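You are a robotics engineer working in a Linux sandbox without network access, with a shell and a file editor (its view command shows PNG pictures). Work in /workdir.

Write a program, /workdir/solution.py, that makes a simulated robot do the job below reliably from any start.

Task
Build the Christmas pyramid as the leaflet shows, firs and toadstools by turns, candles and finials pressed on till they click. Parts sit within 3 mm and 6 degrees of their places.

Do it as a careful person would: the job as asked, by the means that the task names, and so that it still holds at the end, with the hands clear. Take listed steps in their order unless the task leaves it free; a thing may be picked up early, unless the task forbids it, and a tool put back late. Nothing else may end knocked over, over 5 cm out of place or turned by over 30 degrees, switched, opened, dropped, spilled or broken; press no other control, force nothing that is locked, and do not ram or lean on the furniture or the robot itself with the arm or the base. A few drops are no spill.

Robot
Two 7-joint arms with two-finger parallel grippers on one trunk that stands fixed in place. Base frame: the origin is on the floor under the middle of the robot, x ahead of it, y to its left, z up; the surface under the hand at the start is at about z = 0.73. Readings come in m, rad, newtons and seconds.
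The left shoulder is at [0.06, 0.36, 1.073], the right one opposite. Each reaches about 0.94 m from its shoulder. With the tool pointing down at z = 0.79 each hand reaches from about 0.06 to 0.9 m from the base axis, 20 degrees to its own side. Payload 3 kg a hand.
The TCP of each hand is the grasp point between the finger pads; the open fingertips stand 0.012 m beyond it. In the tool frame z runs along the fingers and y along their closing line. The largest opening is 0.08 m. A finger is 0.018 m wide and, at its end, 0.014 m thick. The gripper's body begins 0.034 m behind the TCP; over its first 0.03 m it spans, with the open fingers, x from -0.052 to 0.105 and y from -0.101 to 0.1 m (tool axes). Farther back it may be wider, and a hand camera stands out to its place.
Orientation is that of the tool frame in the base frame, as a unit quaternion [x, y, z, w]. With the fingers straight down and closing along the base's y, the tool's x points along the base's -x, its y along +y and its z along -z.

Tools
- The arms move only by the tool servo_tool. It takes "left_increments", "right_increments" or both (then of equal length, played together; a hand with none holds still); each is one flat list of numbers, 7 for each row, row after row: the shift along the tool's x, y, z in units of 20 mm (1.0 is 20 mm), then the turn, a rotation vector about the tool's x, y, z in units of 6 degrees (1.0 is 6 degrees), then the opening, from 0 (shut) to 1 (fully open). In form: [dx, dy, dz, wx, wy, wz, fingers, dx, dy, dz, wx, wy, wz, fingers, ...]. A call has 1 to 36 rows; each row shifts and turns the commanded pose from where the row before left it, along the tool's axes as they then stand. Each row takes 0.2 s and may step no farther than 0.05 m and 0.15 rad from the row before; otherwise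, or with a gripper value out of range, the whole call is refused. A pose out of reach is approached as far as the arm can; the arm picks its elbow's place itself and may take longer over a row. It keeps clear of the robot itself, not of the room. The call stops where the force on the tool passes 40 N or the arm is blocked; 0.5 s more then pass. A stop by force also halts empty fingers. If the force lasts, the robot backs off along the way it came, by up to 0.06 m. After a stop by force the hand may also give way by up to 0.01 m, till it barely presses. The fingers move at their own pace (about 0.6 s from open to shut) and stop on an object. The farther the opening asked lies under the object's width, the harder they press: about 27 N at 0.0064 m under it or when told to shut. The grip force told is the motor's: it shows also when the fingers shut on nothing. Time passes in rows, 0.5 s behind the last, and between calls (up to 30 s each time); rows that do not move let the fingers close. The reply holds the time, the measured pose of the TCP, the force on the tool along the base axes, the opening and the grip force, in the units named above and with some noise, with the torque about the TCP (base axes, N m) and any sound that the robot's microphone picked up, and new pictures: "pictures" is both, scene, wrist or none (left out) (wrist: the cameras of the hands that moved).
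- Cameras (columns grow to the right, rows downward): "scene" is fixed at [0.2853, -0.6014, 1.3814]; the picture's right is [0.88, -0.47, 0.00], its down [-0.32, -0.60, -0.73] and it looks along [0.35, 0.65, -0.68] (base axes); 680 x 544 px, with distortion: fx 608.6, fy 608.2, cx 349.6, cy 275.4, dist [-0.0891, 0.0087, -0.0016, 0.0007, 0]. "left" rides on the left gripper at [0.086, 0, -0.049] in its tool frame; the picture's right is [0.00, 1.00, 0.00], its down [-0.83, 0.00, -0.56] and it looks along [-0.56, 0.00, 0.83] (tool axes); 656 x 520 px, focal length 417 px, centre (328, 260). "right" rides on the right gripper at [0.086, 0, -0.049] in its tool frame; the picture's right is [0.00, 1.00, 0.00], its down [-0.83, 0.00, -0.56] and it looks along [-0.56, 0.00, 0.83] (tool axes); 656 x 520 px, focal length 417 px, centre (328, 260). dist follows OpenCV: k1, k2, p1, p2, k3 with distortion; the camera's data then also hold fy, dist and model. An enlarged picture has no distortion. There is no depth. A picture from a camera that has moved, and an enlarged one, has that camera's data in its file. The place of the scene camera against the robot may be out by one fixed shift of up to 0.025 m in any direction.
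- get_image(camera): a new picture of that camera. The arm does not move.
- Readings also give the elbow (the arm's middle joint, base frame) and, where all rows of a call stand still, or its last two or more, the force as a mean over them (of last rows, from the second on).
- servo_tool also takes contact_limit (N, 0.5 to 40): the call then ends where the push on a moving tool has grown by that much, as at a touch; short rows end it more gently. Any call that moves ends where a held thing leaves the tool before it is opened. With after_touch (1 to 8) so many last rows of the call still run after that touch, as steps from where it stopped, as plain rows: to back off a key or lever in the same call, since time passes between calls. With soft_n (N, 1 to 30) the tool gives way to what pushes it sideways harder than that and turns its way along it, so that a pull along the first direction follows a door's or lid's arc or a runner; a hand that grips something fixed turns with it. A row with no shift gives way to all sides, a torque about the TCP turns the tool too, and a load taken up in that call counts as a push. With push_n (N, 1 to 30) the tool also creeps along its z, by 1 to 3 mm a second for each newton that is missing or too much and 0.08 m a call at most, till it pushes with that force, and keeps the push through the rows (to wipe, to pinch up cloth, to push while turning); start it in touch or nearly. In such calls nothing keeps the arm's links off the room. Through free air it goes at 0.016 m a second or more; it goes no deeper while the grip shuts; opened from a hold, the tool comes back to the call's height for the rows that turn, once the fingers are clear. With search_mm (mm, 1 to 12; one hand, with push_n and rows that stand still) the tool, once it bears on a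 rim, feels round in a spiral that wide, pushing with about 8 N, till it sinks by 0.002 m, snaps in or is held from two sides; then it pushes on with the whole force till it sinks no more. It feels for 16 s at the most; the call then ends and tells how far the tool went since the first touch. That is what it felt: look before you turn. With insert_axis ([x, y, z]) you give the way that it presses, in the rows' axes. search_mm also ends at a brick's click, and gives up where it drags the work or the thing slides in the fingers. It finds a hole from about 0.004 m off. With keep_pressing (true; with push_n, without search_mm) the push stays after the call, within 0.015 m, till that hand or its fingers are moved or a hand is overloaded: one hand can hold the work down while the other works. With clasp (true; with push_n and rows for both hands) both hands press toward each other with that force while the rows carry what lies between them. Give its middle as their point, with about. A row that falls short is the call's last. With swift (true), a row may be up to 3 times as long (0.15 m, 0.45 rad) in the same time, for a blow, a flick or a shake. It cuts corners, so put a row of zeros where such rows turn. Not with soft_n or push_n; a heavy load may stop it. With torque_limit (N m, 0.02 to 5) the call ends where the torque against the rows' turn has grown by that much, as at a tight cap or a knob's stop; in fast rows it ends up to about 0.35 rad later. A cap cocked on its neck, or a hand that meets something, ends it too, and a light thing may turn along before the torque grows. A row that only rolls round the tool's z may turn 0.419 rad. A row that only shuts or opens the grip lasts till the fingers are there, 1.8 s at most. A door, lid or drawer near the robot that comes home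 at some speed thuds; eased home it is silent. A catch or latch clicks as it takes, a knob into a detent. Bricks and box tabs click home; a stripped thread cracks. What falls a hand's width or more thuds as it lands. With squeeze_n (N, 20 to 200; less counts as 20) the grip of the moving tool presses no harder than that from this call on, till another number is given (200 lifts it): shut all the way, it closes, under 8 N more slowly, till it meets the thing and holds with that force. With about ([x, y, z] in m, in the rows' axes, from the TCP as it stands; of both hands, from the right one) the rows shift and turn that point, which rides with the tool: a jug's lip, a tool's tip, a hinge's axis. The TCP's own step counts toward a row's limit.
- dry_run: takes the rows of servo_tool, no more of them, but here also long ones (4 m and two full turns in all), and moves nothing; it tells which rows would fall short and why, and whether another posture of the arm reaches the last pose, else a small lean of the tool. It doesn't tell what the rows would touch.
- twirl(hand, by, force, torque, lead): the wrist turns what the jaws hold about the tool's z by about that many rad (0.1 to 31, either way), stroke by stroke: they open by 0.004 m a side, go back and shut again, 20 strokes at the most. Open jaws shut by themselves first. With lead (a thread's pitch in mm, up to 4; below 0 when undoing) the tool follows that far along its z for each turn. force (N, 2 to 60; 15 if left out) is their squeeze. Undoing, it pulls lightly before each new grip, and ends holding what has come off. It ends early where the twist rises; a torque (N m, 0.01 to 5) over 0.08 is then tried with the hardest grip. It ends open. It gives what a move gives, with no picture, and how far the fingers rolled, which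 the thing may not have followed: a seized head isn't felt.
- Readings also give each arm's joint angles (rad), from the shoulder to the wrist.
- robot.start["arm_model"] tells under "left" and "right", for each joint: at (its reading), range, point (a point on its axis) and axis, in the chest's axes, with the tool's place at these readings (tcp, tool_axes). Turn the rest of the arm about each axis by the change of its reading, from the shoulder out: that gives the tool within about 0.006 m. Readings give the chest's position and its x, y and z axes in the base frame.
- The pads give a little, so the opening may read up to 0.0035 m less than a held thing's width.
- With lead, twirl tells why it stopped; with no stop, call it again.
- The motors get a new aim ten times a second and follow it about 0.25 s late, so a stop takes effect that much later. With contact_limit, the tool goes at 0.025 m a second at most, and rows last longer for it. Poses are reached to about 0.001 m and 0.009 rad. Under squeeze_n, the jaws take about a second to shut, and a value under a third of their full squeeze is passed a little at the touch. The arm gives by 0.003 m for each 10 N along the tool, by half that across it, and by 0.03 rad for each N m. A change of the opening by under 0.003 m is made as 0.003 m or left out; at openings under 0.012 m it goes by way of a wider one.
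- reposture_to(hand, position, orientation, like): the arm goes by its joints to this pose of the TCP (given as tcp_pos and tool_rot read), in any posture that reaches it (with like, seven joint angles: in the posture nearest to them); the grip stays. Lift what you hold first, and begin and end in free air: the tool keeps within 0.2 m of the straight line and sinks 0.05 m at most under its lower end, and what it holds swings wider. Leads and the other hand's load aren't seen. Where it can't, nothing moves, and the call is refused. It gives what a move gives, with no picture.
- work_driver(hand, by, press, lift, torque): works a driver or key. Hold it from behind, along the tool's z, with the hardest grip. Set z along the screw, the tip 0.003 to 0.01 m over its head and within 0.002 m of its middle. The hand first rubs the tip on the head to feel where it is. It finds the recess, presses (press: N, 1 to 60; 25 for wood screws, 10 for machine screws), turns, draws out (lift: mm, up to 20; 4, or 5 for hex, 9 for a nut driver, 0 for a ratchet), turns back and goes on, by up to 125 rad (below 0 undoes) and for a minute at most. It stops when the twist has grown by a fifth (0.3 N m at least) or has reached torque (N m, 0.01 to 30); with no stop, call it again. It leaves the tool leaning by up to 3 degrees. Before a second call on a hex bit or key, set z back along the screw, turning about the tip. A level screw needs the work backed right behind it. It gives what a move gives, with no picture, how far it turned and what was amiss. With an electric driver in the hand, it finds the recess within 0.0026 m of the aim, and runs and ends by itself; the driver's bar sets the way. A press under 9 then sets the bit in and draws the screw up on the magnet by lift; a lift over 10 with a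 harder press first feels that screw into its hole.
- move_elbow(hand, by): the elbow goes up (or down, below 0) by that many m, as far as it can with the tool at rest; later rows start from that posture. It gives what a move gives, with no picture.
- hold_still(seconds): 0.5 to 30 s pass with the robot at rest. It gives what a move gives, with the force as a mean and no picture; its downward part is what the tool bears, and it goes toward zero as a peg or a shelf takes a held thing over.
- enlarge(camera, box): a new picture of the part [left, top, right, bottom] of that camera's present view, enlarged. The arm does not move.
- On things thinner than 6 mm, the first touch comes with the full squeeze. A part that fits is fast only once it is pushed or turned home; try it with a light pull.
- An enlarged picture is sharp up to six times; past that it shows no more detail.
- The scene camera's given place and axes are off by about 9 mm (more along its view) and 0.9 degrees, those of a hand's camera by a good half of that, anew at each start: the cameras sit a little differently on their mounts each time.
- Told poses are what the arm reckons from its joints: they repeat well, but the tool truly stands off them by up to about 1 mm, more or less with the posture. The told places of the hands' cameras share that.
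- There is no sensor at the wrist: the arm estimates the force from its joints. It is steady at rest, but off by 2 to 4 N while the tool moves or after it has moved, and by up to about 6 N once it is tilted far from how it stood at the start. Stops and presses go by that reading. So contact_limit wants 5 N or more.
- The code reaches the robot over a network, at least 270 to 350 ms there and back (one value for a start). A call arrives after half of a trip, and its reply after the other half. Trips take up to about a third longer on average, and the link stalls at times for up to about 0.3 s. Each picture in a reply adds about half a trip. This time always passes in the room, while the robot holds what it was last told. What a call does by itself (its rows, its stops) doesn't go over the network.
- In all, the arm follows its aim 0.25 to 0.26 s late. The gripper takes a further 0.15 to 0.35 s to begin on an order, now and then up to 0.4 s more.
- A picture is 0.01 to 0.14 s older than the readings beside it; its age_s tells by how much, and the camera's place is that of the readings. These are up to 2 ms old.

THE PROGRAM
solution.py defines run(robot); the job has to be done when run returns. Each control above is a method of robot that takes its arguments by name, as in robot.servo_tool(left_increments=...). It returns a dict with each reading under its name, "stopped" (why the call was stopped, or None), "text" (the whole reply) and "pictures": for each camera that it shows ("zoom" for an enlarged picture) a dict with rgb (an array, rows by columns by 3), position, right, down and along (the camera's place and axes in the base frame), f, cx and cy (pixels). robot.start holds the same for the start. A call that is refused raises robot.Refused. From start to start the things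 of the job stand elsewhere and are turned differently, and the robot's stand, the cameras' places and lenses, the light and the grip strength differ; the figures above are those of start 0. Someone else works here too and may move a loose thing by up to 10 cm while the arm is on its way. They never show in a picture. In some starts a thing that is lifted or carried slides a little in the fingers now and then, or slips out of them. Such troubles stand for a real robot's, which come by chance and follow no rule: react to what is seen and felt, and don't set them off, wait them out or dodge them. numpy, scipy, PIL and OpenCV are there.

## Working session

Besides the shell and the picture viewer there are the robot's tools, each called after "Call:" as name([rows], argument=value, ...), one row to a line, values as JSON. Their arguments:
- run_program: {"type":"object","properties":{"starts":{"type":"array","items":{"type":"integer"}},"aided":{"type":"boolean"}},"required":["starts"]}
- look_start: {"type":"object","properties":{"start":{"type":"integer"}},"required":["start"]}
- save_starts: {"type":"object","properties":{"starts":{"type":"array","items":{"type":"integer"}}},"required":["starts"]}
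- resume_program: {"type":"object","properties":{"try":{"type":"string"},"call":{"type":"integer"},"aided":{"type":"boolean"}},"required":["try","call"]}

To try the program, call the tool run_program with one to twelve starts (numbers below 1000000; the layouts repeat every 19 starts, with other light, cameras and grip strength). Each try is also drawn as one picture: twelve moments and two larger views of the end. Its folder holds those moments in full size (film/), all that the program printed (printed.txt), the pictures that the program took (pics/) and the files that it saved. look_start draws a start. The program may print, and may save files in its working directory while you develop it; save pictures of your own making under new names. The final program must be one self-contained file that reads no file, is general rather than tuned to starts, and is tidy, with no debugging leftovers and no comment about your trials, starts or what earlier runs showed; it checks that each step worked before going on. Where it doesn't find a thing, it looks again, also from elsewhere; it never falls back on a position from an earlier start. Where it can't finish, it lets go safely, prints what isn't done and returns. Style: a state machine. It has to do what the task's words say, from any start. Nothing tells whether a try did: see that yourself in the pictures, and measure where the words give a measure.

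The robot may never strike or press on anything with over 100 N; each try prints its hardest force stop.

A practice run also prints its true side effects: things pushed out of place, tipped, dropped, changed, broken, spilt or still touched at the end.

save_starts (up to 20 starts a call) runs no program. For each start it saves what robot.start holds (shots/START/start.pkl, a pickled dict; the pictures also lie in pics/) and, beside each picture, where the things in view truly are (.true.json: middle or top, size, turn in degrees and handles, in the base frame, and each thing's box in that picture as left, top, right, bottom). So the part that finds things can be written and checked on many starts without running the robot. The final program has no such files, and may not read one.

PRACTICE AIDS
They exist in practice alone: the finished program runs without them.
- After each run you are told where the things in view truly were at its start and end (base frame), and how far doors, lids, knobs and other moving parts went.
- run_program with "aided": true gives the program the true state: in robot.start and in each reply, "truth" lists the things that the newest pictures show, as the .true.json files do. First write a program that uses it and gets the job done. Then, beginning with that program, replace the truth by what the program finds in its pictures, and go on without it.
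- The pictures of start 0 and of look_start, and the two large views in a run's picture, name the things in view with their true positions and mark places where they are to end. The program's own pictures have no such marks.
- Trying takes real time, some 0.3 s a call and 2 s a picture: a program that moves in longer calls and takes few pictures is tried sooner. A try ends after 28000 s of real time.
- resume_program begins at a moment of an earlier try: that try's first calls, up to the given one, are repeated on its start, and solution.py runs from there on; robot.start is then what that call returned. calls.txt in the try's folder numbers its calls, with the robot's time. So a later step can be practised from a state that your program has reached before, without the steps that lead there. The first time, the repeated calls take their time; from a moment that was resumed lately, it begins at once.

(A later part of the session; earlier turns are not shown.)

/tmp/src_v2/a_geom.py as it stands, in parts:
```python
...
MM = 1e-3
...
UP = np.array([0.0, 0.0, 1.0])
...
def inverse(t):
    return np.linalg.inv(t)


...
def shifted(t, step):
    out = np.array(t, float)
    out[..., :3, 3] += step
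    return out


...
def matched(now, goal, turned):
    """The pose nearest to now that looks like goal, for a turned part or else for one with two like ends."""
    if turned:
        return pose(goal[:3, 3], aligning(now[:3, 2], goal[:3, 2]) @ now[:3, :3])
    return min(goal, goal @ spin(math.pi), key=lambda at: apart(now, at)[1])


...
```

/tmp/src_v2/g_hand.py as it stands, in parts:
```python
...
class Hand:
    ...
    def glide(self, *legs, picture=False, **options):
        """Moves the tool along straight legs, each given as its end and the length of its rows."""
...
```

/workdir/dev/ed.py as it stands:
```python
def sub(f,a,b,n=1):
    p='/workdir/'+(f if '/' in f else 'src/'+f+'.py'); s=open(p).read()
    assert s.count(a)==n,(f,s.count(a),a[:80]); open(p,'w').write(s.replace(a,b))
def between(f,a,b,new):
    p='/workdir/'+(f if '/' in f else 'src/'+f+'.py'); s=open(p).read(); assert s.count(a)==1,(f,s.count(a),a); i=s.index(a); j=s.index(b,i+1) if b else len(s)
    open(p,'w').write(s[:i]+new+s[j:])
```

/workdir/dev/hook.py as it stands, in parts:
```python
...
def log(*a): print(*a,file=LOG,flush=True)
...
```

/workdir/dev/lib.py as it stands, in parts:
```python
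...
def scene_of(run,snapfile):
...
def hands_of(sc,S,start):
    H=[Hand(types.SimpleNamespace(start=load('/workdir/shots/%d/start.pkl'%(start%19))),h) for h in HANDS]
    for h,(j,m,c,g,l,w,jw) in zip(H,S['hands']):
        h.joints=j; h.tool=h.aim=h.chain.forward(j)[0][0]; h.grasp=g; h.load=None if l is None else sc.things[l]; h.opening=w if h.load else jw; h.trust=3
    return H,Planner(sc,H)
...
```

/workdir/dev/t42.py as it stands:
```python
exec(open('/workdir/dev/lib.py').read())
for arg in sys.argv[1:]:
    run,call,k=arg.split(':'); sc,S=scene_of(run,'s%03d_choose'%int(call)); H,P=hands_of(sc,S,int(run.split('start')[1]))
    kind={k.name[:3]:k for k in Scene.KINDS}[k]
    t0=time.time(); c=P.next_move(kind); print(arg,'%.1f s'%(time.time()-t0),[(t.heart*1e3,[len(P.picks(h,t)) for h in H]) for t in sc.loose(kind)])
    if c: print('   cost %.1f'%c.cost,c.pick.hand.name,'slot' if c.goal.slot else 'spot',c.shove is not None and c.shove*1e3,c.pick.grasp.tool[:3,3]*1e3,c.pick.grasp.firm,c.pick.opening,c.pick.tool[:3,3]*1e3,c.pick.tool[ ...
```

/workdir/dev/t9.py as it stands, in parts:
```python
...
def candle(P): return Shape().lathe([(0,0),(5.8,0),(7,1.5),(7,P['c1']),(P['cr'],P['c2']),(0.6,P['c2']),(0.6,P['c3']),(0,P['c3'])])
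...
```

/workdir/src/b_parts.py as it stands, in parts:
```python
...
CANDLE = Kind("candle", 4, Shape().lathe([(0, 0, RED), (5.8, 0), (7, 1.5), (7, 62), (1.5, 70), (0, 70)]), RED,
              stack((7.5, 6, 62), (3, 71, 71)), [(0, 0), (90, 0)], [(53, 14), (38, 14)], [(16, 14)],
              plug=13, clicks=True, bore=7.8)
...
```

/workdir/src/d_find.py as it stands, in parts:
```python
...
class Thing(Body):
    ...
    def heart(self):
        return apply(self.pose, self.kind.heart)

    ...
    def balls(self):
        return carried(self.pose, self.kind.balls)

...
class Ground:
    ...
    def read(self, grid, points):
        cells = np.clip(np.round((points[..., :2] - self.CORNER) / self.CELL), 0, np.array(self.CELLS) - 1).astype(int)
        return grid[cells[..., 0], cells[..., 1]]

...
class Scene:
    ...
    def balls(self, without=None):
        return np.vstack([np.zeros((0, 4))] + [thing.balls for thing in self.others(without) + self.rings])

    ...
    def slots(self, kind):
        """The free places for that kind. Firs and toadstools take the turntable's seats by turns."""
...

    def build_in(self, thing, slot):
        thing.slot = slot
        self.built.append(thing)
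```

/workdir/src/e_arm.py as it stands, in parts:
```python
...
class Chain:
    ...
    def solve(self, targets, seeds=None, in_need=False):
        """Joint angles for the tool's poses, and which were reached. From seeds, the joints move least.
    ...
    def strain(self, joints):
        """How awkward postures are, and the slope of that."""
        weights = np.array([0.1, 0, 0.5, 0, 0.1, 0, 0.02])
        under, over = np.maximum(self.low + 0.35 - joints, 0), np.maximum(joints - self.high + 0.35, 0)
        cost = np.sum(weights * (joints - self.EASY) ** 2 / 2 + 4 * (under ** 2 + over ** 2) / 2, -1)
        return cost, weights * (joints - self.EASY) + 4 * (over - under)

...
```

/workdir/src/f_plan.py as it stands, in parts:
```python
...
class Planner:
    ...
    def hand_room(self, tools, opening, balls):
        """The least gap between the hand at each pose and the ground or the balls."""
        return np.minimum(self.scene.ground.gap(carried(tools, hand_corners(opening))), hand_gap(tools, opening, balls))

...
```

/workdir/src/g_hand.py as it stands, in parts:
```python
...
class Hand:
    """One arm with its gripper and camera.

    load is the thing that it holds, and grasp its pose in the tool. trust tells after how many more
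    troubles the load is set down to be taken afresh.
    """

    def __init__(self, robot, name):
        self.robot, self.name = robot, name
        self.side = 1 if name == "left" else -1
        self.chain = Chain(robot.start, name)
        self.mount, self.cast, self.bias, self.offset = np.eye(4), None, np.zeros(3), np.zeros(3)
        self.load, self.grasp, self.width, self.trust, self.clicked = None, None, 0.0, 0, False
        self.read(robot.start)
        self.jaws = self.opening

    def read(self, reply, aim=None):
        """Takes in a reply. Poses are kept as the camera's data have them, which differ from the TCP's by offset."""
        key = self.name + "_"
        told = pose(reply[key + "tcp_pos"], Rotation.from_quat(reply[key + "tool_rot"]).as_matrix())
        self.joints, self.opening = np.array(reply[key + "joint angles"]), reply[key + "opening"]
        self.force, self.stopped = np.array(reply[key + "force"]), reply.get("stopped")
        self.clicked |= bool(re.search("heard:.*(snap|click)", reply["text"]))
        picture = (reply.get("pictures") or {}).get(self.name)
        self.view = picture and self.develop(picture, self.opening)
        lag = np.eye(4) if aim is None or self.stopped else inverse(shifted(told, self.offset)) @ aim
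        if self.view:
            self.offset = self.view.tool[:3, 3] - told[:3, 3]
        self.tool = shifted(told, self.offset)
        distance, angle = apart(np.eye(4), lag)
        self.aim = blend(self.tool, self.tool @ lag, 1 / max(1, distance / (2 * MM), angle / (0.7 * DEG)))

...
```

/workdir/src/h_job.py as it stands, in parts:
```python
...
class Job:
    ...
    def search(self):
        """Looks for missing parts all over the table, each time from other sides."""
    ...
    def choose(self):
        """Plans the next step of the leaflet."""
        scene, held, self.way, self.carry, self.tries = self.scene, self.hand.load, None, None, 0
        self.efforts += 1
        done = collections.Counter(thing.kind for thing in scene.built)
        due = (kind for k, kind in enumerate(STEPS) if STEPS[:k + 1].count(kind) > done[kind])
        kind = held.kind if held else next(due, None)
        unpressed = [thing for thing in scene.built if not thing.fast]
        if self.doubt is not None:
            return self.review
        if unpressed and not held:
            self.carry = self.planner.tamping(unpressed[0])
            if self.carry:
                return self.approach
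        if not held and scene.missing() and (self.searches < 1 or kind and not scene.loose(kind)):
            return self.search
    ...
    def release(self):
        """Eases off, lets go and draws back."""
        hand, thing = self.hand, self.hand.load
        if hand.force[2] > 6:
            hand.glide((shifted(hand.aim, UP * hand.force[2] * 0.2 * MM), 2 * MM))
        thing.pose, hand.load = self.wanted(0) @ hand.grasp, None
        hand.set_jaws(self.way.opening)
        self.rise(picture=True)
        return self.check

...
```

```bash
cd /workdir && export OMP_NUM_THREADS=1 OPENBLAS_NUM_THREADS=1; grep -A3 -B6 'TROUBLE as the candle' runs/039_start397/log.txt | grep 'RECOVER'; cat > /tmp/a.py <<'E'
exec(open('/workdir/dev/lib.py').read())
np.set_printoptions(precision=2)
L=open('runs/039_start397/log.txt').read()
for c in re.findall(r'TROUBLE as the candle.*\nRECOVER t=\d+ call (\d+)',L):
    sc,S=scene_of('039_start397','s%03d_recover'%int(c)); H,P=hands_of(sc,S,397); h=H[S['hand']]; t=h.load; print(h.joints,h.tool[:3,3],h.tool[:3,2])
    slot=sc.slots(CANDLE)[0]; low=matched(h.tool@h.grasp,slot.pose,True)@inverse(h.grasp)
    print('room',P.hand_room(low[None],h.opening+4*MM,sc.balls(t))*1e3,low[:3,2],low[:3,3])
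    for lim in(.72,.6,.5,.3):
        h.chain.low[3]=lim; print(lim,h.chain.solve(low,h.joints,True))
E
python3 /tmp/a.py
```

```text
RECOVER t=627 call 255 view 82
RECOVER t=667 call 274 view 87
[ 0.41  1.17  0.38  0.75 -0.46  1.51 -3.49] [0.7  0.02 0.86] [-0.13 -0.22 -0.97]
room [7.46] [-0.14 -0.24 -0.96] [0.7  0.03 0.81]
0.72 (array([[ 0.48,  1.31,  0.27,  0.61, -0.38,  1.52, -3.53]]), array([False]))
0.6 (array([[ 0.47,  1.36,  0.35,  0.52, -0.46,  1.56, -3.53]]), array([ True]))
0.5 (array([[ 0.47,  1.36,  0.35,  0.52, -0.46,  1.56, -3.53]]), array([ True]))
0.3 (array([[ 0.47,  1.36,  0.35,  0.52, -0.46,  1.56, -3.53]]), array([ True]))
[ 0.39  1.17  0.43  0.75 -0.5   1.52 -3.48] [0.7  0.02 0.87] [-0.13 -0.22 -0.97]
room [6.82] [-0.14 -0.24 -0.96] [0.7  0.02 0.81]
0.72 (array([[ 0.46,  1.31,  0.34,  0.61, -0.45,  1.53, -3.52]]), array([False]))
0.6 (array([[ 0.45,  1.34,  0.4 ,  0.56, -0.51,  1.55, -3.51]]), array([ True]))
0.5 (array([[ 0.45,  1.34,  0.4 ,  0.56, -0.51,  1.55, -3.51]]), array([ True]))
0.3 (array([[ 0.45,  1.34,  0.4 ,  0.56, -0.51,  1.55, -3.51]]), array([ True]))
```

```bash
cd /workdir && export OMP_NUM_THREADS=1 OPENBLAS_NUM_THREADS=1; cat > /tmp/e.py <<'E'
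exec(open('dev/ed.py').read())
sub('e_arm','''        """How awkward postures are, and the slope of that."""
''','''        """How awkward postures are, an arm at full stretch most of all, and the slope along which to ease them."""
''')
sub('e_arm','''        return cost, weights''','''        return cost + 25 * under[..., 3] ** 2, weights''')
sub('g_hand','''        self.clicked |= bool(re.search("heard:.*(snap|click)", reply["text"]))
''','''        for sound in re.findall("snap|click|pop", "".join(re.findall("heard:.*", reply["text"]))):
            self.clicked = sound != "pop"
            if not self.clicked:
                self.pops.append(told[:3, 3])
''')
sub('g_hand','''    troubles the load is set down to be taken afresh.
''','''    troubles the load is set down to be taken afresh. pops are where the tool was when a catch was heard to let go.
''')
sub('g_hand','''        self.load, self.grasp, self.width, self.trust, self.clicked = None, None, 0.0, 0, False
''','''        self.load, self.grasp, self.width, self.trust, self.clicked, self.pops = None, None, 0.0, 0, False, []
''')
sub('h_job','''        unpressed = [thing''','''        while self.hand.pops:
            scene.loosen(self.hand.pops.pop())
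        unpressed = [thing''')
sub('d_find','''    def build_in(self''','''    def loosen(self, point):
        """Takes it that the clicking parts at about the height of the point may have come out of their catches."""
        for thing in self.built:
            if thing.kind.clicks and abs(thing.heart[2] - point[2]) < 0.05:
                thing.fast = False

    def build_in(self''')
sub('h_job','''        if hand.force[2] > 6:
            hand.glide((shifted(hand.aim, UP * hand.force[2] * 0.2 * MM), 2 * MM))
''','''        for bearable in (6, 14, 14):
            if hand.force[2] > bearable:
                hand.glide((shifted(hand.aim, UP * hand.force[2] * 0.2 * MM), 2 * MM))
''')
E
python3 /tmp/e.py; awk 'length>120' src/*.py; grep -B1 'plan candle right cost 1\.[03]' runs/039_start397/log.txt | grep CHOOSE;  grep -B1 'plan candle right cost 0.8' runs/034_start340/log.txt | grep CHOOSE
```

```text
CHOOSE t=600 call 243 view 80
CHOOSE t=648 call 264 view 85
CHOOSE t=559 call 231 view 75
```

```bash
cd /workdir && export OMP_NUM_THREADS=1 OPENBLAS_NUM_THREADS=1; python3 dev/t42.py 039_start397:243:can 039_start397:264:can 034_start340:231:can; cat dev/t79.py | head -30 | cut -c1-220; grep 'plan ' runs/039_start351/log.txt | cut -c1-100; grep -n CHOOSE runs/039_start351/log.txt | tail -7
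```

```text
039_start397:243:can 1.4 s [(array([ 684.3, -308.7,  772.4]), [0, 36])]
   cost 1.8 right slot False [ 0.  0. 56.] True 0.026000000000000002 [ 684.3 -308.7  796. ] [  0.   0. -10.]
039_start397:264:can 0.4 s [(array([ 719.6, -483.3,  762.4]), [0, 33])]
   cost 2.0 right slot False [ 0.  0. 56.] True 0.026000000000000002 [ 719.6 -483.3  786. ] [  0.   0. -10.]
034_start340:231:can 0.9 s [(array([ 681.1, -265.3,  772.4]), [25, 36])]
   cost 1.3 right slot False [ 0.  0. 56.] True 0.026000000000000002 [ 681.1 -265.3  796. ] [  0.   0. -10.]
exec(open('/workdir/dev/lib.py').read())
seed=int(sys.argv[1]); N=int(sys.argv[2]); rng=np.random.default_rng(seed)
runs=[r.split('/')[-1] for r in sorted(glob.glob('/workdir/runs/02[1-8]_*')) if len(glob.glob(r+'/s*_choose.pkl'))>15 and glob.glob(r+'/ground.pkl')]
def case(rng):
    run=runs[rng.integers(len(runs))]; fs=sorted(glob.glob('/workdir/runs/%s/s*_choose.pkl'%run)); f=fs[rng.integers(len(fs))].split('/')[-1][:-4]
    sc,S=scene_of(run,f); H,P=hands_of(sc,S,int(run.split('start')[1]))
    if any(h.load for h in H) or not sc.built or len(sc.built)>=len(STEPS): return None
    kind=STEPS[len(sc.built)]; L=[t for t in sc.loose(kind)]
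    if not L: return None
    t=L[rng.integers(len(L))]
    if t.shape is kind.potted: return None
    for o in L:
        if o is not t: o.kind=RING if False else o.kind; o.failures=collections.defaultdict(lambda:0)
    g=sc.ground; p0=t.pose.copy(); tries=0
    for _ in range(200):
        step=heading(rng.uniform(0,7))*rng.uniform(.03,.10); h=apply(p0,kind.heart)
        at=pose(h+step)@spin(rng.uniform(-.6,.6))@pose(-h)@p0
        b=carried(at,kind.balls); fl=g.read(g.points[...,2],b[:,:3])
        low=apply(at,kind.shape.corners); 
        if np.ptp(g.read(g.points[...,2],low))>0 or g.read(g.inland,low).min()<.01: continue
        at=shifted(at,UP*(g.read(g.points[...,2],low)[0]-low[:,2].min()))
        b=carried(at,kind.balls); gap=ball_gap(b[None],sc.balls(t))[0]
        if gap<0 or g.gap(b[None])[0]<-2.5*MM: continue
        tries+=1
        if gap<12*MM or g.flat(b[:,:3]).min()<.02: break
    else: return None
    t.pose=at; others=[o for o in L if o is not t]; loose=sc.loose; sc.loose=lambda k:[t] if k is kind else loose(k)
    return run,f,sc,H,P,t,gap,tries
if __name__=='__main__':
  for n in range(N):
  plan foot left cost 0.2 twist 0 spot tilts 0/0 low at [ 0.  0. 38.] open 28
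  plan turntable left cost 0.1 twist 0 slot tilts 0/0 low at [  0.   0. 157.] open 18
  plan fir left cost 1.2 twist 0 slot tilts 30/30 low at [-1.5  0.  23.6] open 37
  plan toadstool left cost 1.0 twist 0 slot tilts 30/30 low at [-4.5  0.  29.6] open 39
  plan turntable left cost 1.5 twist 90 spot tilts 2/2 low at [  0.   0. 157.] open 18
  plan fir left cost 1.5 twist 0 slot tilts 30/30 low at [-4.5  0.  23.6] open 37
  plan toadstool left cost 1.8 twist 0 slot tilts 6/75 up at [-5.9  0.  27.8] open 39
  plan pillar left cost 0.2 twist 0 slot tilts 0/0 low at [  0.   0. 120.] open 31
  plan pillar left cost 0.2 twist 0 slot tilts 15/15 low at [ -0.8   0.  119.9] open 31
  plan candle left cost 0.2 twist 0 slot tilts 15/15 low at [-0.8  0.  55.9] open 26
  plan candle left cost 0.2 twist 0 slot tilts 15/15 low at [-0.8  0.  55.9] open 26
  plan candle right cost 0.4 twist 0 slot tilts 15/15 low at [-0.8  0.  55.9] open 26
  plan candle right cost 0.5 twist 0 slot tilts 30/30 low at [-1.5  0.  55.6] open 26
  plan finial right cost 2.9 twist 0 slot tilts 2/90 up at [-8.5  0.  13.5] open 31
  plan finial right cost 3.7 twist 0 slot tilts 12/90 up at [-8.5  0.  13.5] open 31
  plan finial right cost 0.5 twist 0 slot tilts 90/90 up at [-3.   0.  31.8] open 0
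  plan vane wheel right cost 0.3 twist 0 slot tilts 15/15 low at [-0.8  0.  40.2] open 32
526:CHOOSE t=489 call 200 view 67
579:CHOOSE t=529 call 217 view 72
636:CHOOSE t=586 call 241 view 79
688:CHOOSE t=634 call 261 view 83
739:CHOOSE t=678 call 280 view 87
750:CHOOSE t=691 call 285 view 89
791:CHOOSE t=722 call 298 view 93
```

```bash
cd /workdir; ls; ls runs | tail -20; wc -l src/*.py; cat mk.py
```

```text
dev
mk.py
pics
runs
shots
solution.py
src
start0
view
035_start340
036_start322
037_start342
037_start343
037_start344
037_start352
037_start359
037_start360
038_start345
038_start346
038_start347
038_start348
038_start349
038_start378
039_start350
039_start351
039_start353
039_start354
039_start355
039_start397
   272 src/a_geom.py
   144 src/b_parts.py
   327 src/c_fit.py
   604 src/d_find.py
   145 src/e_arm.py
   437 src/f_plan.py
   105 src/g_hand.py
   528 src/h_job.py
  2562 total
# usage: mk.py final | dev [stop_after] [run_dir snapshot]
import sys,pickle,base64,glob
src=''.join(open('/workdir/src/'+f+'.py').read() for f in('a_geom','b_parts','c_fit','d_find','e_arm','f_plan','g_hand','h_job'))
if sys.argv[1]=='dev':
    src=src.replace('''            print(f"The {thing.kind.name} is in place.")\n''','')+open('/workdir/dev/hook.py').read()+'STOP_AFTER=%d\n'%int((sys.argv[2:] or [0])[0])
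    if len(sys.argv)>3:
        d=dict(ground=pickle.load(open(sys.argv[3]+'/ground.pkl','rb')),snap=pickle.load(open(glob.glob(sys.argv[3]+'/s%03d_choose.pkl'%int(sys.argv[4]))[0],'rb')))
        src+='import base64\nRESUME=pickle.loads(base64.b64decode(%r))\n'%base64.b64encode(pickle.dumps(d))
    else: src+='RESUME=None\n'
open('/workdir/solution.py','w').write(src); compile(src,'s','exec')
```

```bash
cd /workdir; cat src/h_job.py
```

```text
# ------------------------------------------------------------------ the job

STEPS = (FOOT, TURNTABLE, *[FIR, TOADSTOOL] * 2, *[PILLAR] * 2, *[CANDLE] * 4, BEAM, *[FINIAL] * 2, VANE)
# The views of a hand's tour: shifts from the middle of the work, bearing (both toward the hand's side), tilt, distance.
TOUR = ((0, 0, -45, 0, 0.34), (0, 0.04, 20, -15, 0.34), (-0.03, 0.24, 35, -5, 0.38), (-0.04, 0.38, 5, -20, 0.40),
        (-0.03, 0.28, -30, -10, 0.38))
MOST_EFFORTS = 50
TOUCH, NUDGE, PRESS = 8, 15, 32


class Job:
    """The state machine. Each state does one step, checks it, and returns the next state."""

    def __init__(self, robot):
        self.robot, self.hands = robot, [Hand(robot, name) for name in HANDS]
        self.scene = self.planner = self.middle = self.carry = None
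        self.hand, self.way, self.doubt = self.hands[0], None, None
        self.efforts = self.searches = self.tries = 0

    def run(self):
        state = self.orient
        while state:
            try:
                state = state()
            except (Trouble, self.robot.Refused) as trouble:
                print(f"{state.__name__}: {trouble}")
                self.efforts += 1
                state = None if state in (self.give_up, self.finish) else self.recover
            if self.efforts >= MOST_EFFORTS:
                self.efforts, state = 0, state and self.give_up
        built = self.scene.built if self.scene else ()
        undone = collections.Counter(STEPS) - collections.Counter(thing.kind for thing in built if thing.fast)
        names = ", ".join(f"{count} {kind.name}" for kind, count in undone.items())
        print(f"Not done: {names}" if undone else "The pyramid is built.")

    # -------------------------------------------------------------- getting about

    def travel(self, hand, joints):
        barred = []
        while len(barred) < 6:
            route = self.planner.route(hand, joints, barred)
            if route is None:
                break
            try:
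                for posture in route:
                    hand.swing(posture)
                    if hand.stopped:
                        self.doubt = hand.tool[:3, 3]
                    self.watch(hand)
                return
            except self.robot.Refused:
                barred.append(posture)
        raise Trouble(f"the {hand.name} arm finds no free route")

    @staticmethod
    def watch(hand):
        """Checks that a move through free air ran its course, and that the load is still held."""
        if hand.load and not hand.holding:
            raise Trouble(f"the {hand.load.kind.name} has left the fingers")
        if hand.stopped:
            raise Trouble(f"the {hand.name} arm was stopped: {hand.stopped}")

    def park(self, hand, aside=0.5):
        at = pose((0.36, aside * hand.side, 1.1), tool_frame(0, 0))
        if norm(hand.tool[:3, 3] - at[:3, 3]) > 0.03:
            self.travel(hand, hand.chain.solve(at)[0][0])

    def use(self, hand):
        """Makes that hand the working one and takes the other out of its way."""
        self.hand = hand
        self.park(self.hands[hand is self.hands[0]])

    def tour(self, hand, middle, stops, turned=0):
        self.use(hand)
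        views = []
        for dx, dy, bearing, tilt, distance in stops:
            point = middle + (dx, dy * hand.side, 0)
            joints = self.planner.viewpoint(hand, point, (bearing + turned) * hand.side * DEG, tilt * DEG, distance)
            if joints is not None and self.planner.route(hand, joints) is not None:
                self.travel(hand, joints)
                room = self.planner.hand_room(hand.tool[None], WIDE_OPEN, self.planner.obstacles(hand))
                if hand.jaws < 0.9 * WIDE_OPEN and not hand.load and room > TRAVEL_GAP:
                    hand.set_jaws(WIDE_OPEN)
                views.append(hand.glance())
        return views

    def hover(self, way):
        """Takes the empty hand to over its work, with the jaws no wider than needed, and takes a picture there."""
        self.use(way.hand)
        if way.hand.jaws > way.opening + 10 * MM:
            way.hand.set_jaws(way.opening)
        self.travel(way.hand, way.joints)
        way.hand.set_jaws(way.opening, picture=True)

    # -------------------------------------------------------------- states: finding the parts

    def orient(self):
        """Finds the table, and roughly the middle of the work, in the pictures of the start."""
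        views = [hand.view or hand.glance() for hand in self.hands]
        for view in views:
            seat_by_fingers([view])
        self.scene = Scene(Ground(views))
        self.scene.ground.ceiling[:] = TABLE_TOP + TALLEST
        self.planner = Planner(self.scene, self.hands)
        search = Search(FOOT, views, [])
        spots = self.scene.ground.spots(search.pitch)
        guesses = search.guesses(spots, FOOT.rests)
        self.middle = search.sharpen(guesses[0])[:3, 3] if len(guesses) else spots.mean(0)
        return self.survey

    def calibrate(self, hand):
        """Finds the foot with this hand's camera, and on it how the camera sits; gives the views taken."""
        for aside in (0, 0.06, -0.2, 0.25):
            point = self.middle + (0, aside, 0)
            views = self.tour(hand, point, TOUR[:2])
            if len(views) == 2:
                seat_by_fingers(views)
                search = Search(FOOT, views, [])
                foot = search.best(self.scene.ground.spots(search.pitch, point, 0.2), FOOT.rests, 0.4)
                mount, quality = seat_by_foot(views, foot) if foot else (None, 0)
                if quality > 0.65:
                    hand.mount, hand.cast = mount, np.mean([view.cast for view in views], 0)
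                    self.middle = foot.pose[:3, 3]
                    return views
        raise Trouble(f"the {hand.name} camera does not find the foot")

    def survey(self):
        """Looks over the table with both hands, makes the two arms agree on where the foot is, and finds the parts."""
        tours = [(hand, self.calibrate(hand), self.middle, self.tour(hand, self.middle, TOUR[2:]))
                 for hand in self.hands[::-1]]
        views = []
        for hand, first, middle, rest in tours:
            step = (tours[0][2] + tours[1][2]) / 2 - middle
            hand.bias, hand.view = hand.bias + step * (norm(step) < 4 * MM), None
            views += [hand.develop(view.picture, view.opening) for view in first + rest]
        self.scene.ground = Ground(views)
        self.scene.take_stock(views)
        self.scene.ground.add_rails(views, self.scene.things)
        return self.choose

    def review(self):
        """Looks from three sides at a spot where things were not as expected."""
        hand, point, self.doubt = self.hand, np.append(self.doubt[:2], TABLE_TOP + 0.02), None
        if not hand.load and point[1] * hand.side < -0.1:
            hand = self.hands[hand is self.hands[0]]
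        views = self.tour(hand, point, [(0, 0, bearing, -10, 0.32) for bearing in (-50, 0, 40)])
        self.scene.take_stock(views, hand.load)
        return self.choose

    def search(self):
        """Looks for missing parts all over the table, each time from other sides."""
        self.searches += 1
        if self.searches > 3:
            print("Not found: " + ", ".join(kind.name for kind in self.scene.missing()))
            return self.give_up
        views = [view for hand in sorted(self.hands, key=lambda item: item is not self.hand)
                 for view in self.tour(hand, self.middle, TOUR, (12, -25, 30)[self.searches - 1])]
        self.scene.take_stock(views)
        if self.scene.missing():
            self.scene.take_stock(views, leaning=True)
        return self.choose

    # -------------------------------------------------------------- states: moving a part

    def choose(self):
        """Plans the next step of the leaflet."""
        scene, held, self.way, self.carry, self.tries = self.scene, self.hand.load, None, None, 0
        self.efforts += 1
        done = collections.Counter(thing.kind for thing in scene.built)
        due = (kind for k, kind in enumerate(STEPS) if STEPS[:k + 1].count(kind) > done[kind])
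        kind = held.kind if held else next(due, None)
        while self.hand.pops:
            scene.loosen(self.hand.pops.pop())
        unpressed = [thing for thing in scene.built if not thing.fast]
        if self.doubt is not None:
            return self.review
        if unpressed and not held:
            self.carry = self.planner.tamping(unpressed[0])
            if self.carry:
                return self.approach
        if not held and scene.missing() and (self.searches < 1 or kind and not scene.loose(kind)):
            return self.search
        if kind is None:
            return self.inspect
        if not held and scene.seated(kind):
            scene.build_in(*scene.seated(kind))
            return self.choose
        if kind is FOOT:
            self.carry = self.planner.foot_move()
        else:
            early = not held and not scene.placed(PILLAR)
            self.carry = early and self.planner.rescue() or self.planner.next_move(kind)
        if kind is FOOT and not self.carry and not held:
            scene.build_in(scene.loose(FOOT)[0], None)
            return self.choose
        if not self.carry and held and held.refusals:
            return self.unload
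        if not self.carry:
            self.refuse(held or min(scene.loose(kind), key=lambda thing: thing.refusals))
        if held:
            return self.convey
        return self.gauge if kind is BEAM and self.carry.goal.slot else self.approach

    def refuse(self, thing):
        """Has a part that cannot be moved looked at again. If that is no help, it may not be there at all."""
        reason = f"no way is free to move the {thing.kind.name}"
        thing.refusals += 1
        if thing.refusals > 2:
            self.scene.ghosts.append(thing.heart)
            self.lose(thing, reason)
        self.doubt, self.hand.trust = thing.heart, 2
        raise Trouble(reason)

    def gauge(self):
        """Looks from two sides where the rod's tip stands, since the beam will hide it from the hand."""
        middle = self.scene.built[0].pose[:3, 3] + UP * 0.13
        views = self.tour(self.carry.pick.hand, middle, [(0, 0, bearing, 10, 0.3) for bearing in (-50, 10)])
        if views and not self.scene.measure_sway(views):
            self.doubt = middle
            raise Trouble("the rod does not show as expected")
        return self.approach

    def approach(self):
        """Goes over the part and checks that it lies as it was seen."""
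        thing, way = self.carry.thing, self.carry.pick
        self.hover(way)
        before, view = thing.pose, way.hand.view
        if thing not in self.scene.built and thing.exposure(view) < 0.25:
            view = next(iter(self.tour(way.hand, thing.heart, [(0, 0, 0, -10, 0.26)])), view)
            self.hover(way)
        if thing in self.scene.built:
            self.sight()
        elif not self.scene.close_look(thing, view):
            self.scene.ghosts.append(thing.heart)
            self.lose(thing, f"the {thing.kind.name} is not where it was")
        motion = matched(before, thing.pose, thing.kind.turned) @ inverse(before)
        distance, angle = apart(way.tool, motion @ way.tool)
        if distance > 5 * MM or angle > 8 * DEG:
            self.doubt, self.carry = thing.heart if distance > 15 * MM else None, None
            raise Trouble(f"the {thing.kind.name} lies {distance / MM:.0f} mm and {angle / DEG:.0f} degrees off")
        moved = motion @ way.tool
        way.tool = pose(moved[:3, 3], way.tool[:3, :3]) if thing.upright and thing.kind.turned else moved
        if hand_gap(way.tool[None], way.opening, self.scene.balls(thing)) < -1 * MM:
            raise Trouble(f"there is no room for the fingers beside the {thing.kind.name}")
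        self.way = way
        return self.lower if way.opening else self.tamp

    def lose(self, thing, reason):
        self.scene.forget(thing)
        self.doubt, self.searches = thing.heart, 0
        raise Trouble(reason)

    def sight(self):
        """Fits the pyramid to the hand's view, as far as that shows it."""
        view = self.hand.look()
        if max(thing.exposure(view) for thing in self.scene.built) > 0.2 and not self.scene.sight(view):
            self.doubt = self.scene.built[0].heart
            raise Trouble("the pyramid does not show as expected")

    def lower(self):
        """Goes down till the part is between the fingers."""
        hand, thing, way = self.hand, self.carry.thing, self.way
        hand.glide((shifted(way.tool, UP * way.rise * 0.8), 5 * MM), (shifted(way.tool, UP * 6 * MM), 5 * MM),
                   (way.tool, 3 * MM), contact_limit=TOUCH)
        if hand.tool[2, 3] - way.tool[2, 3] > 3 * MM:
            tips = [(x, side * (way.opening / 2 / MM + 14), 12, 0) for x in (-7, 7) for side in (-1, 1)]
            thing.bumps.append(carried(hand.tool, np.array(tips) * MM))
            raise Trouble(f"the fingers met something {(hand.tool[2, 3] - way.tool[2, 3]) / MM:.0f} mm over the grasp")
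        return self.grip if self.carry.shove is None else self.shove

    def shove(self):
        """Pushes the part aside between the open fingers, and looks where it has come to lie."""
        hand, thing, step = self.hand, self.carry.thing, self.carry.shove
        slack = (self.way.opening - self.way.grasp.width) / 2
        hand.glide((shifted(hand.aim, step + unit(step) * slack), 2.5 * MM), contact_limit=TOUCH)
        self.rise(picture=True)
        thing.pose = shifted(thing.pose, step)
        thing.failures[hand, self.carry.pick.grasp] += 1
        if not self.scene.close_look(thing, hand.view):
            self.lose(thing, f"the {thing.kind.name} does not show where it was pushed")
        return self.choose

    def grip(self):
        """Shuts the fingers on the part."""
        hand, thing, way = self.hand, self.carry.thing, self.way
        hand.set_jaws(0)
        if not -5 * MM < hand.opening - way.grasp.width < 2.5 * MM:
            raise Trouble(f"the fingers shut to {hand.opening / MM:.0f} mm on the {thing.kind.name}")
        if self.carry.twist:
            return self.twist
        taken = inverse(hand.tool) @ way.tool @ inverse(way.grasp.tool)
        taken = shifted(taken, (0, -(inverse(hand.tool) @ way.tool)[1, 3], 0))
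        hand.load, hand.width, hand.trust, hand.clicked = thing, way.grasp.width, 3 * way.grasp.firm, False
        thing.shape, thing.bumps = thing.kind.shape, []
        hand.grasp = matched(inverse(hand.tool) @ thing.pose, taken, thing.kind.turned)
        return self.lift

    def twist(self):
        """Turns the turntable so that a free seat comes within reach."""
        hand, turntable = self.hand, self.carry.thing
        hand.glide(*[(tool, 0.02) for tool in twist_path(hand.aim, turntable, self.carry.twist)])
        self.watch(hand)
        self.scene.twist(self.carry.twist)
        hand.set_jaws(self.way.opening)
        self.rise(picture=True)
        self.sight()
        return self.choose

    def rise(self, picture=False):
        """Goes straight up to where the hand hovers over its present work."""
        hand, way = self.hand, self.way
        top = shifted(hand.aim, UP * max(0, way.tool[2, 3] + way.rise - hand.aim[2, 3]))
        hand.glide((blend(hand.aim, top, 0.3), 5 * MM), (top, 12 * MM), picture=picture)
        self.way = None
        self.watch(hand)

    def lift(self):
        self.rise()
        return self.convey

    def convey(self):
        """Carries the part to over its goal."""
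        self.travel(self.hand, self.carry.place.joints)
        self.way = self.carry.place
        return self.aim

    def check_grasp(self):
        """Measures in a picture how the part sits in the fingers; tells whether it shows there, unless it is hidden."""
        hand, thing = self.hand, self.hand.load
        view, others = hand.look(), self.scene.others(thing)
        thing.pose = view.tool @ hand.grasp
        if thing.exposure(view, others) < 0.5 * thing.exposure(view):
            return True
        shown = refit_held(thing, view, others) > (0.45 if thing.kind in (FOOT, VANE) else 0.6)
        if shown:
            hand.grasp = inverse(view.tool) @ thing.pose
        return shown

    def observe(self):
        """Measures in one picture how the part sits in the fingers, and where the pyramid stands."""
        shown = self.check_grasp()
        self.watch(self.hand)
        if self.carry.goal.slot and not shown:
            self.hand.trust = 0
            raise Trouble(f"the {self.hand.load.kind.name} does not show in the fingers as expected")
        if self.carry.goal.slot:
            self.sight()

    def wanted(self, height):
        """The tool's pose that holds the part at that height over its goal."""
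        hand, goal = self.hand, self.carry.goal
        at = goal.slot.pose if goal.slot else goal.pose
        if goal.slot and hand.load.kind is BEAM:
            at = self.scene.beam_target(over_rod=height > 45 * MM)
        return matched(hand.tool @ hand.grasp, shifted(at, UP * height), hand.load.kind.turned) @ inverse(hand.grasp)

    def aim(self):
        """Brings the part to just over its place, correcting by what the camera shows."""
        hand, kind, slot = self.hand, self.hand.load.kind, self.carry.goal.slot
        self.observe()
        lowest = self.wanted(0)
        if (self.planner.hand_room(lowest[None], hand.opening + 4 * MM, self.scene.balls(hand.load)) < -3 * MM
                or not hand.chain.solve(lowest, hand.joints, in_need=True)[1]):
            raise Trouble(f"as the {kind.name} sits in the fingers, the hand cannot bring it home")
        for height in ([kind.plug + 4 * MM] + [28 * MM] * (kind is BEAM)) if slot else ():
            for slack in np.array([2, 2, 3, 3.5]) * MM:
                wanted = self.wanted(height)
                over = shifted(wanted, UP * max(0, hand.aim[2, 3] - wanted[2, 3]) * 0.6)
                hand.glide((over, 5 * MM), (wanted, 5 * MM), picture=True, contact_limit=TOUCH)
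                self.watch(hand)
                self.observe()
                now, goal = hand.tool @ hand.grasp, self.wanted(height) @ hand.grasp
                if norm((now - goal)[:3, 3] * (1, 1, 0.4)) < slack and apart(now, goal)[1] < 2 * DEG:
                    break
            else:
                raise Trouble(f"the {kind.name} does not come to rest over its place")
        return self.insert

    def height(self):
        """How far the held part is over its goal."""
        return self.hand.tool[2, 3] - self.wanted(0)[2, 3]

    def stuck(self):
        hand, slack = self.hand, min(3 * MM, self.hand.load.kind.plug / 4)
        return self.carry.goal.slot and hand.holding and not hand.clicked and self.height() > slack

    def insert(self):
        """Lowers the part till it sits. Caught on a rim, it is pushed a little harder, or else feels for the hole."""
        hand, kind, slot = self.hand, self.hand.load.kind, self.carry.goal.slot
        hand.clicked = False
        above = self.wanted(min(self.height(), kind.plug + 3 * MM if slot else 0.03))
        home = self.wanted(-1.5 * MM if slot else -0.5 * MM)
        hand.glide((above, 5 * MM), (self.wanted(5 * MM), 3 * MM), (home, 1.7 * MM), contact_limit=TOUCH)
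        if self.stuck():
            hand.glide((self.wanted(-2 * MM), 2 * MM), contact_limit=NUDGE)
        if self.stuck() and self.tries:
            hand.feel(10)
        if not self.stuck() or kind.clicks and self.height() < kind.plug / 2:
            return self.press if slot and kind.clicks else self.release
        self.tries += 1
        if self.tries > 2:
            raise Trouble(f"the {kind.name} stops {self.height() / MM:.0f} mm short of its place")
        hand.glide((self.wanted(kind.plug + 6 * MM), 4 * MM))
        return self.aim

    def press(self):
        """Presses the part home till it clicks, or else slides in the fingers."""
        hand = self.hand
        for depth in (9 * MM, 13 * MM):
            if hand.holding and not hand.clicked:
                hand.glide((shifted(hand.tool, -UP * (depth + max(0, self.height()))), 1.5 * MM),
                           contact_limit=float(np.clip(PRESS - hand.force[2], TOUCH, PRESS)))
            if self.height() < -2.5 * MM:
                break
        return self.release

    def tamp(self):
        """Presses on the top of a part that gave no click while it was held."""
        hand, thing, tool = self.hand, self.carry.thing, self.way.tool
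        hand.clicked = False
        hand.glide((shifted(tool, UP * 25 * MM), 10 * MM), (shifted(tool, UP * 6 * MM), 4 * MM),
                   (shifted(tool, -UP * 16 * MM), 1.5 * MM), contact_limit=PRESS)
        thing.fast = hand.clicked or bool(hand.stopped) and abs(hand.tool[2, 3] - tool[2, 3]) < 5 * MM
        self.rise(picture=True)
        if not thing.fast:
            self.doubt = thing.heart
            raise Trouble(f"the {thing.kind.name} was not felt under the fingertips")
        return self.choose

    def release(self):
        """Eases off, lets go and draws back."""
        hand, thing = self.hand, self.hand.load
        for bearable in (6, 14, 14):
            if hand.force[2] > bearable:
                hand.glide((shifted(hand.aim, UP * hand.force[2] * 0.2 * MM), 2 * MM))
        thing.pose, hand.load = self.wanted(0) @ hand.grasp, None
        hand.set_jaws(self.way.opening)
        self.rise(picture=True)
        return self.check

    def check(self):
        """Checks in a picture that the part sits in its place."""
        scene, thing, slot, view = self.scene, self.carry.thing, self.carry.goal.slot, self.hand.look()
        if slot:
            self.sight()
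        thing.pose = expected = matched(thing.pose, slot.pose if slot else self.carry.goal.rest, thing.kind.turned)
        misses = nudged(np.mgrid[:1, :1, 0:15:2, -15:16:5, -15:16:5, :1])
        leans = pose(thing.pose[:3, 3]) @ misses @ pose(rot=thing.pose[:3, :3])
        quality = refit(thing, view, scene.others(thing), leans,
                        Play(thing.pose, (0.7, 0.7, 1.5) if slot else (2, 2, 0.7), (1.5, 1.5, 4)))
        distance, angle = apart(thing.pose, matched(thing.pose, slot.pose, thing.kind.turned)) if slot else (0, 0)
        clicked = slot and thing.kind.clicks and self.hand.clicked
        if not clicked:
            if not slot and quality < (0.4 if thing.kind is FOOT else 0.55):
                self.lose(thing, f"the {thing.kind.name} does not show where it was put")
            if quality < 0.4:
                thing.pose = expected
                self.doubt, self.searches = thing.heart, 0
                raise Trouble(f"the {thing.kind.name} does not show in its place")
            if distance > (5 if thing.kind.clicks else 2.5) * MM or angle > 5 * DEG:
                self.doubt = thing.heart
                raise Trouble(f"the {thing.kind.name} shows {distance / MM:.1f} mm and {angle / DEG:.1f} degrees off")
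        if not slot:
            scene.settle(thing)
        if slot or thing.kind is FOOT:
            scene.build_in(thing, slot)
            thing.fast, self.efforts = thing.fast or clicked, 0
            print(f"The {thing.kind.name} is in place.")
        return self.choose

    # -------------------------------------------------------------- states: trouble and the end

    def recover(self):
        """Draws the hand back after a step that went wrong, so that the job can be planned anew."""
        hand = self.hand
        if not self.scene or not self.scene.things:
            return self.survey if self.planner else self.orient
        if self.carry:
            self.carry.thing.failures[hand, self.carry.pick.grasp] += 0.5
            hand.trust -= 1
        if hand.load and not hand.holding:
            self.scene.forget(hand.load)
            self.doubt, self.searches, hand.load = hand.tool[:3, 3], 0, None
        if self.way:
            if not hand.load and hand.jaws < self.way.opening:
                hand.set_jaws(self.way.opening)
            self.rise()
        if hand.load:
            self.check_grasp()
        return self.choose

    def inspect(self):
        """Looks the whole pyramid over once more."""
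        middle = self.scene.built[0].pose[:3, 3] + UP * 0.08
        self.scene.take_stock(self.tour(self.hand, middle, [(0, 0, bearing, 10, 0.34) for bearing in (-45, 15)]))
        return self.finish if len(self.scene.built) == len(STEPS) else self.choose

    def unload(self):
        """Sets the load down on a free spot as gently as can be, however it is turned."""
        hand, thing = self.hand, self.hand.load
        joints = self.planner.unloading(hand)
        if joints is None:
            raise Trouble(f"no spot is free for the {thing.kind.name}")
        self.travel(hand, joints)
        start = hand.aim
        hand.glide((shifted(start, UP * (TABLE_TOP - start[2, 3])), 4 * MM), contact_limit=TOUCH)
        thing.pose, hand.load = hand.tool @ hand.grasp, None
        hand.set_jaws(hand.opening + 2 * LETTING_GO)
        hand.glide((start, 10 * MM))
        self.doubt, self.searches = thing.heart, 0
        return self.choose

    def give_up(self):
        if self.hand.load:
            self.unload()
        return self.finish

    def finish(self):
        """Draws both hands back from the table."""
        for hand in sorted(self.hands, key=lambda item: item is not self.hand) if self.planner else ():
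            self.park(hand, 0.25)
        return None


def run(robot):
    Job(robot).run()
```

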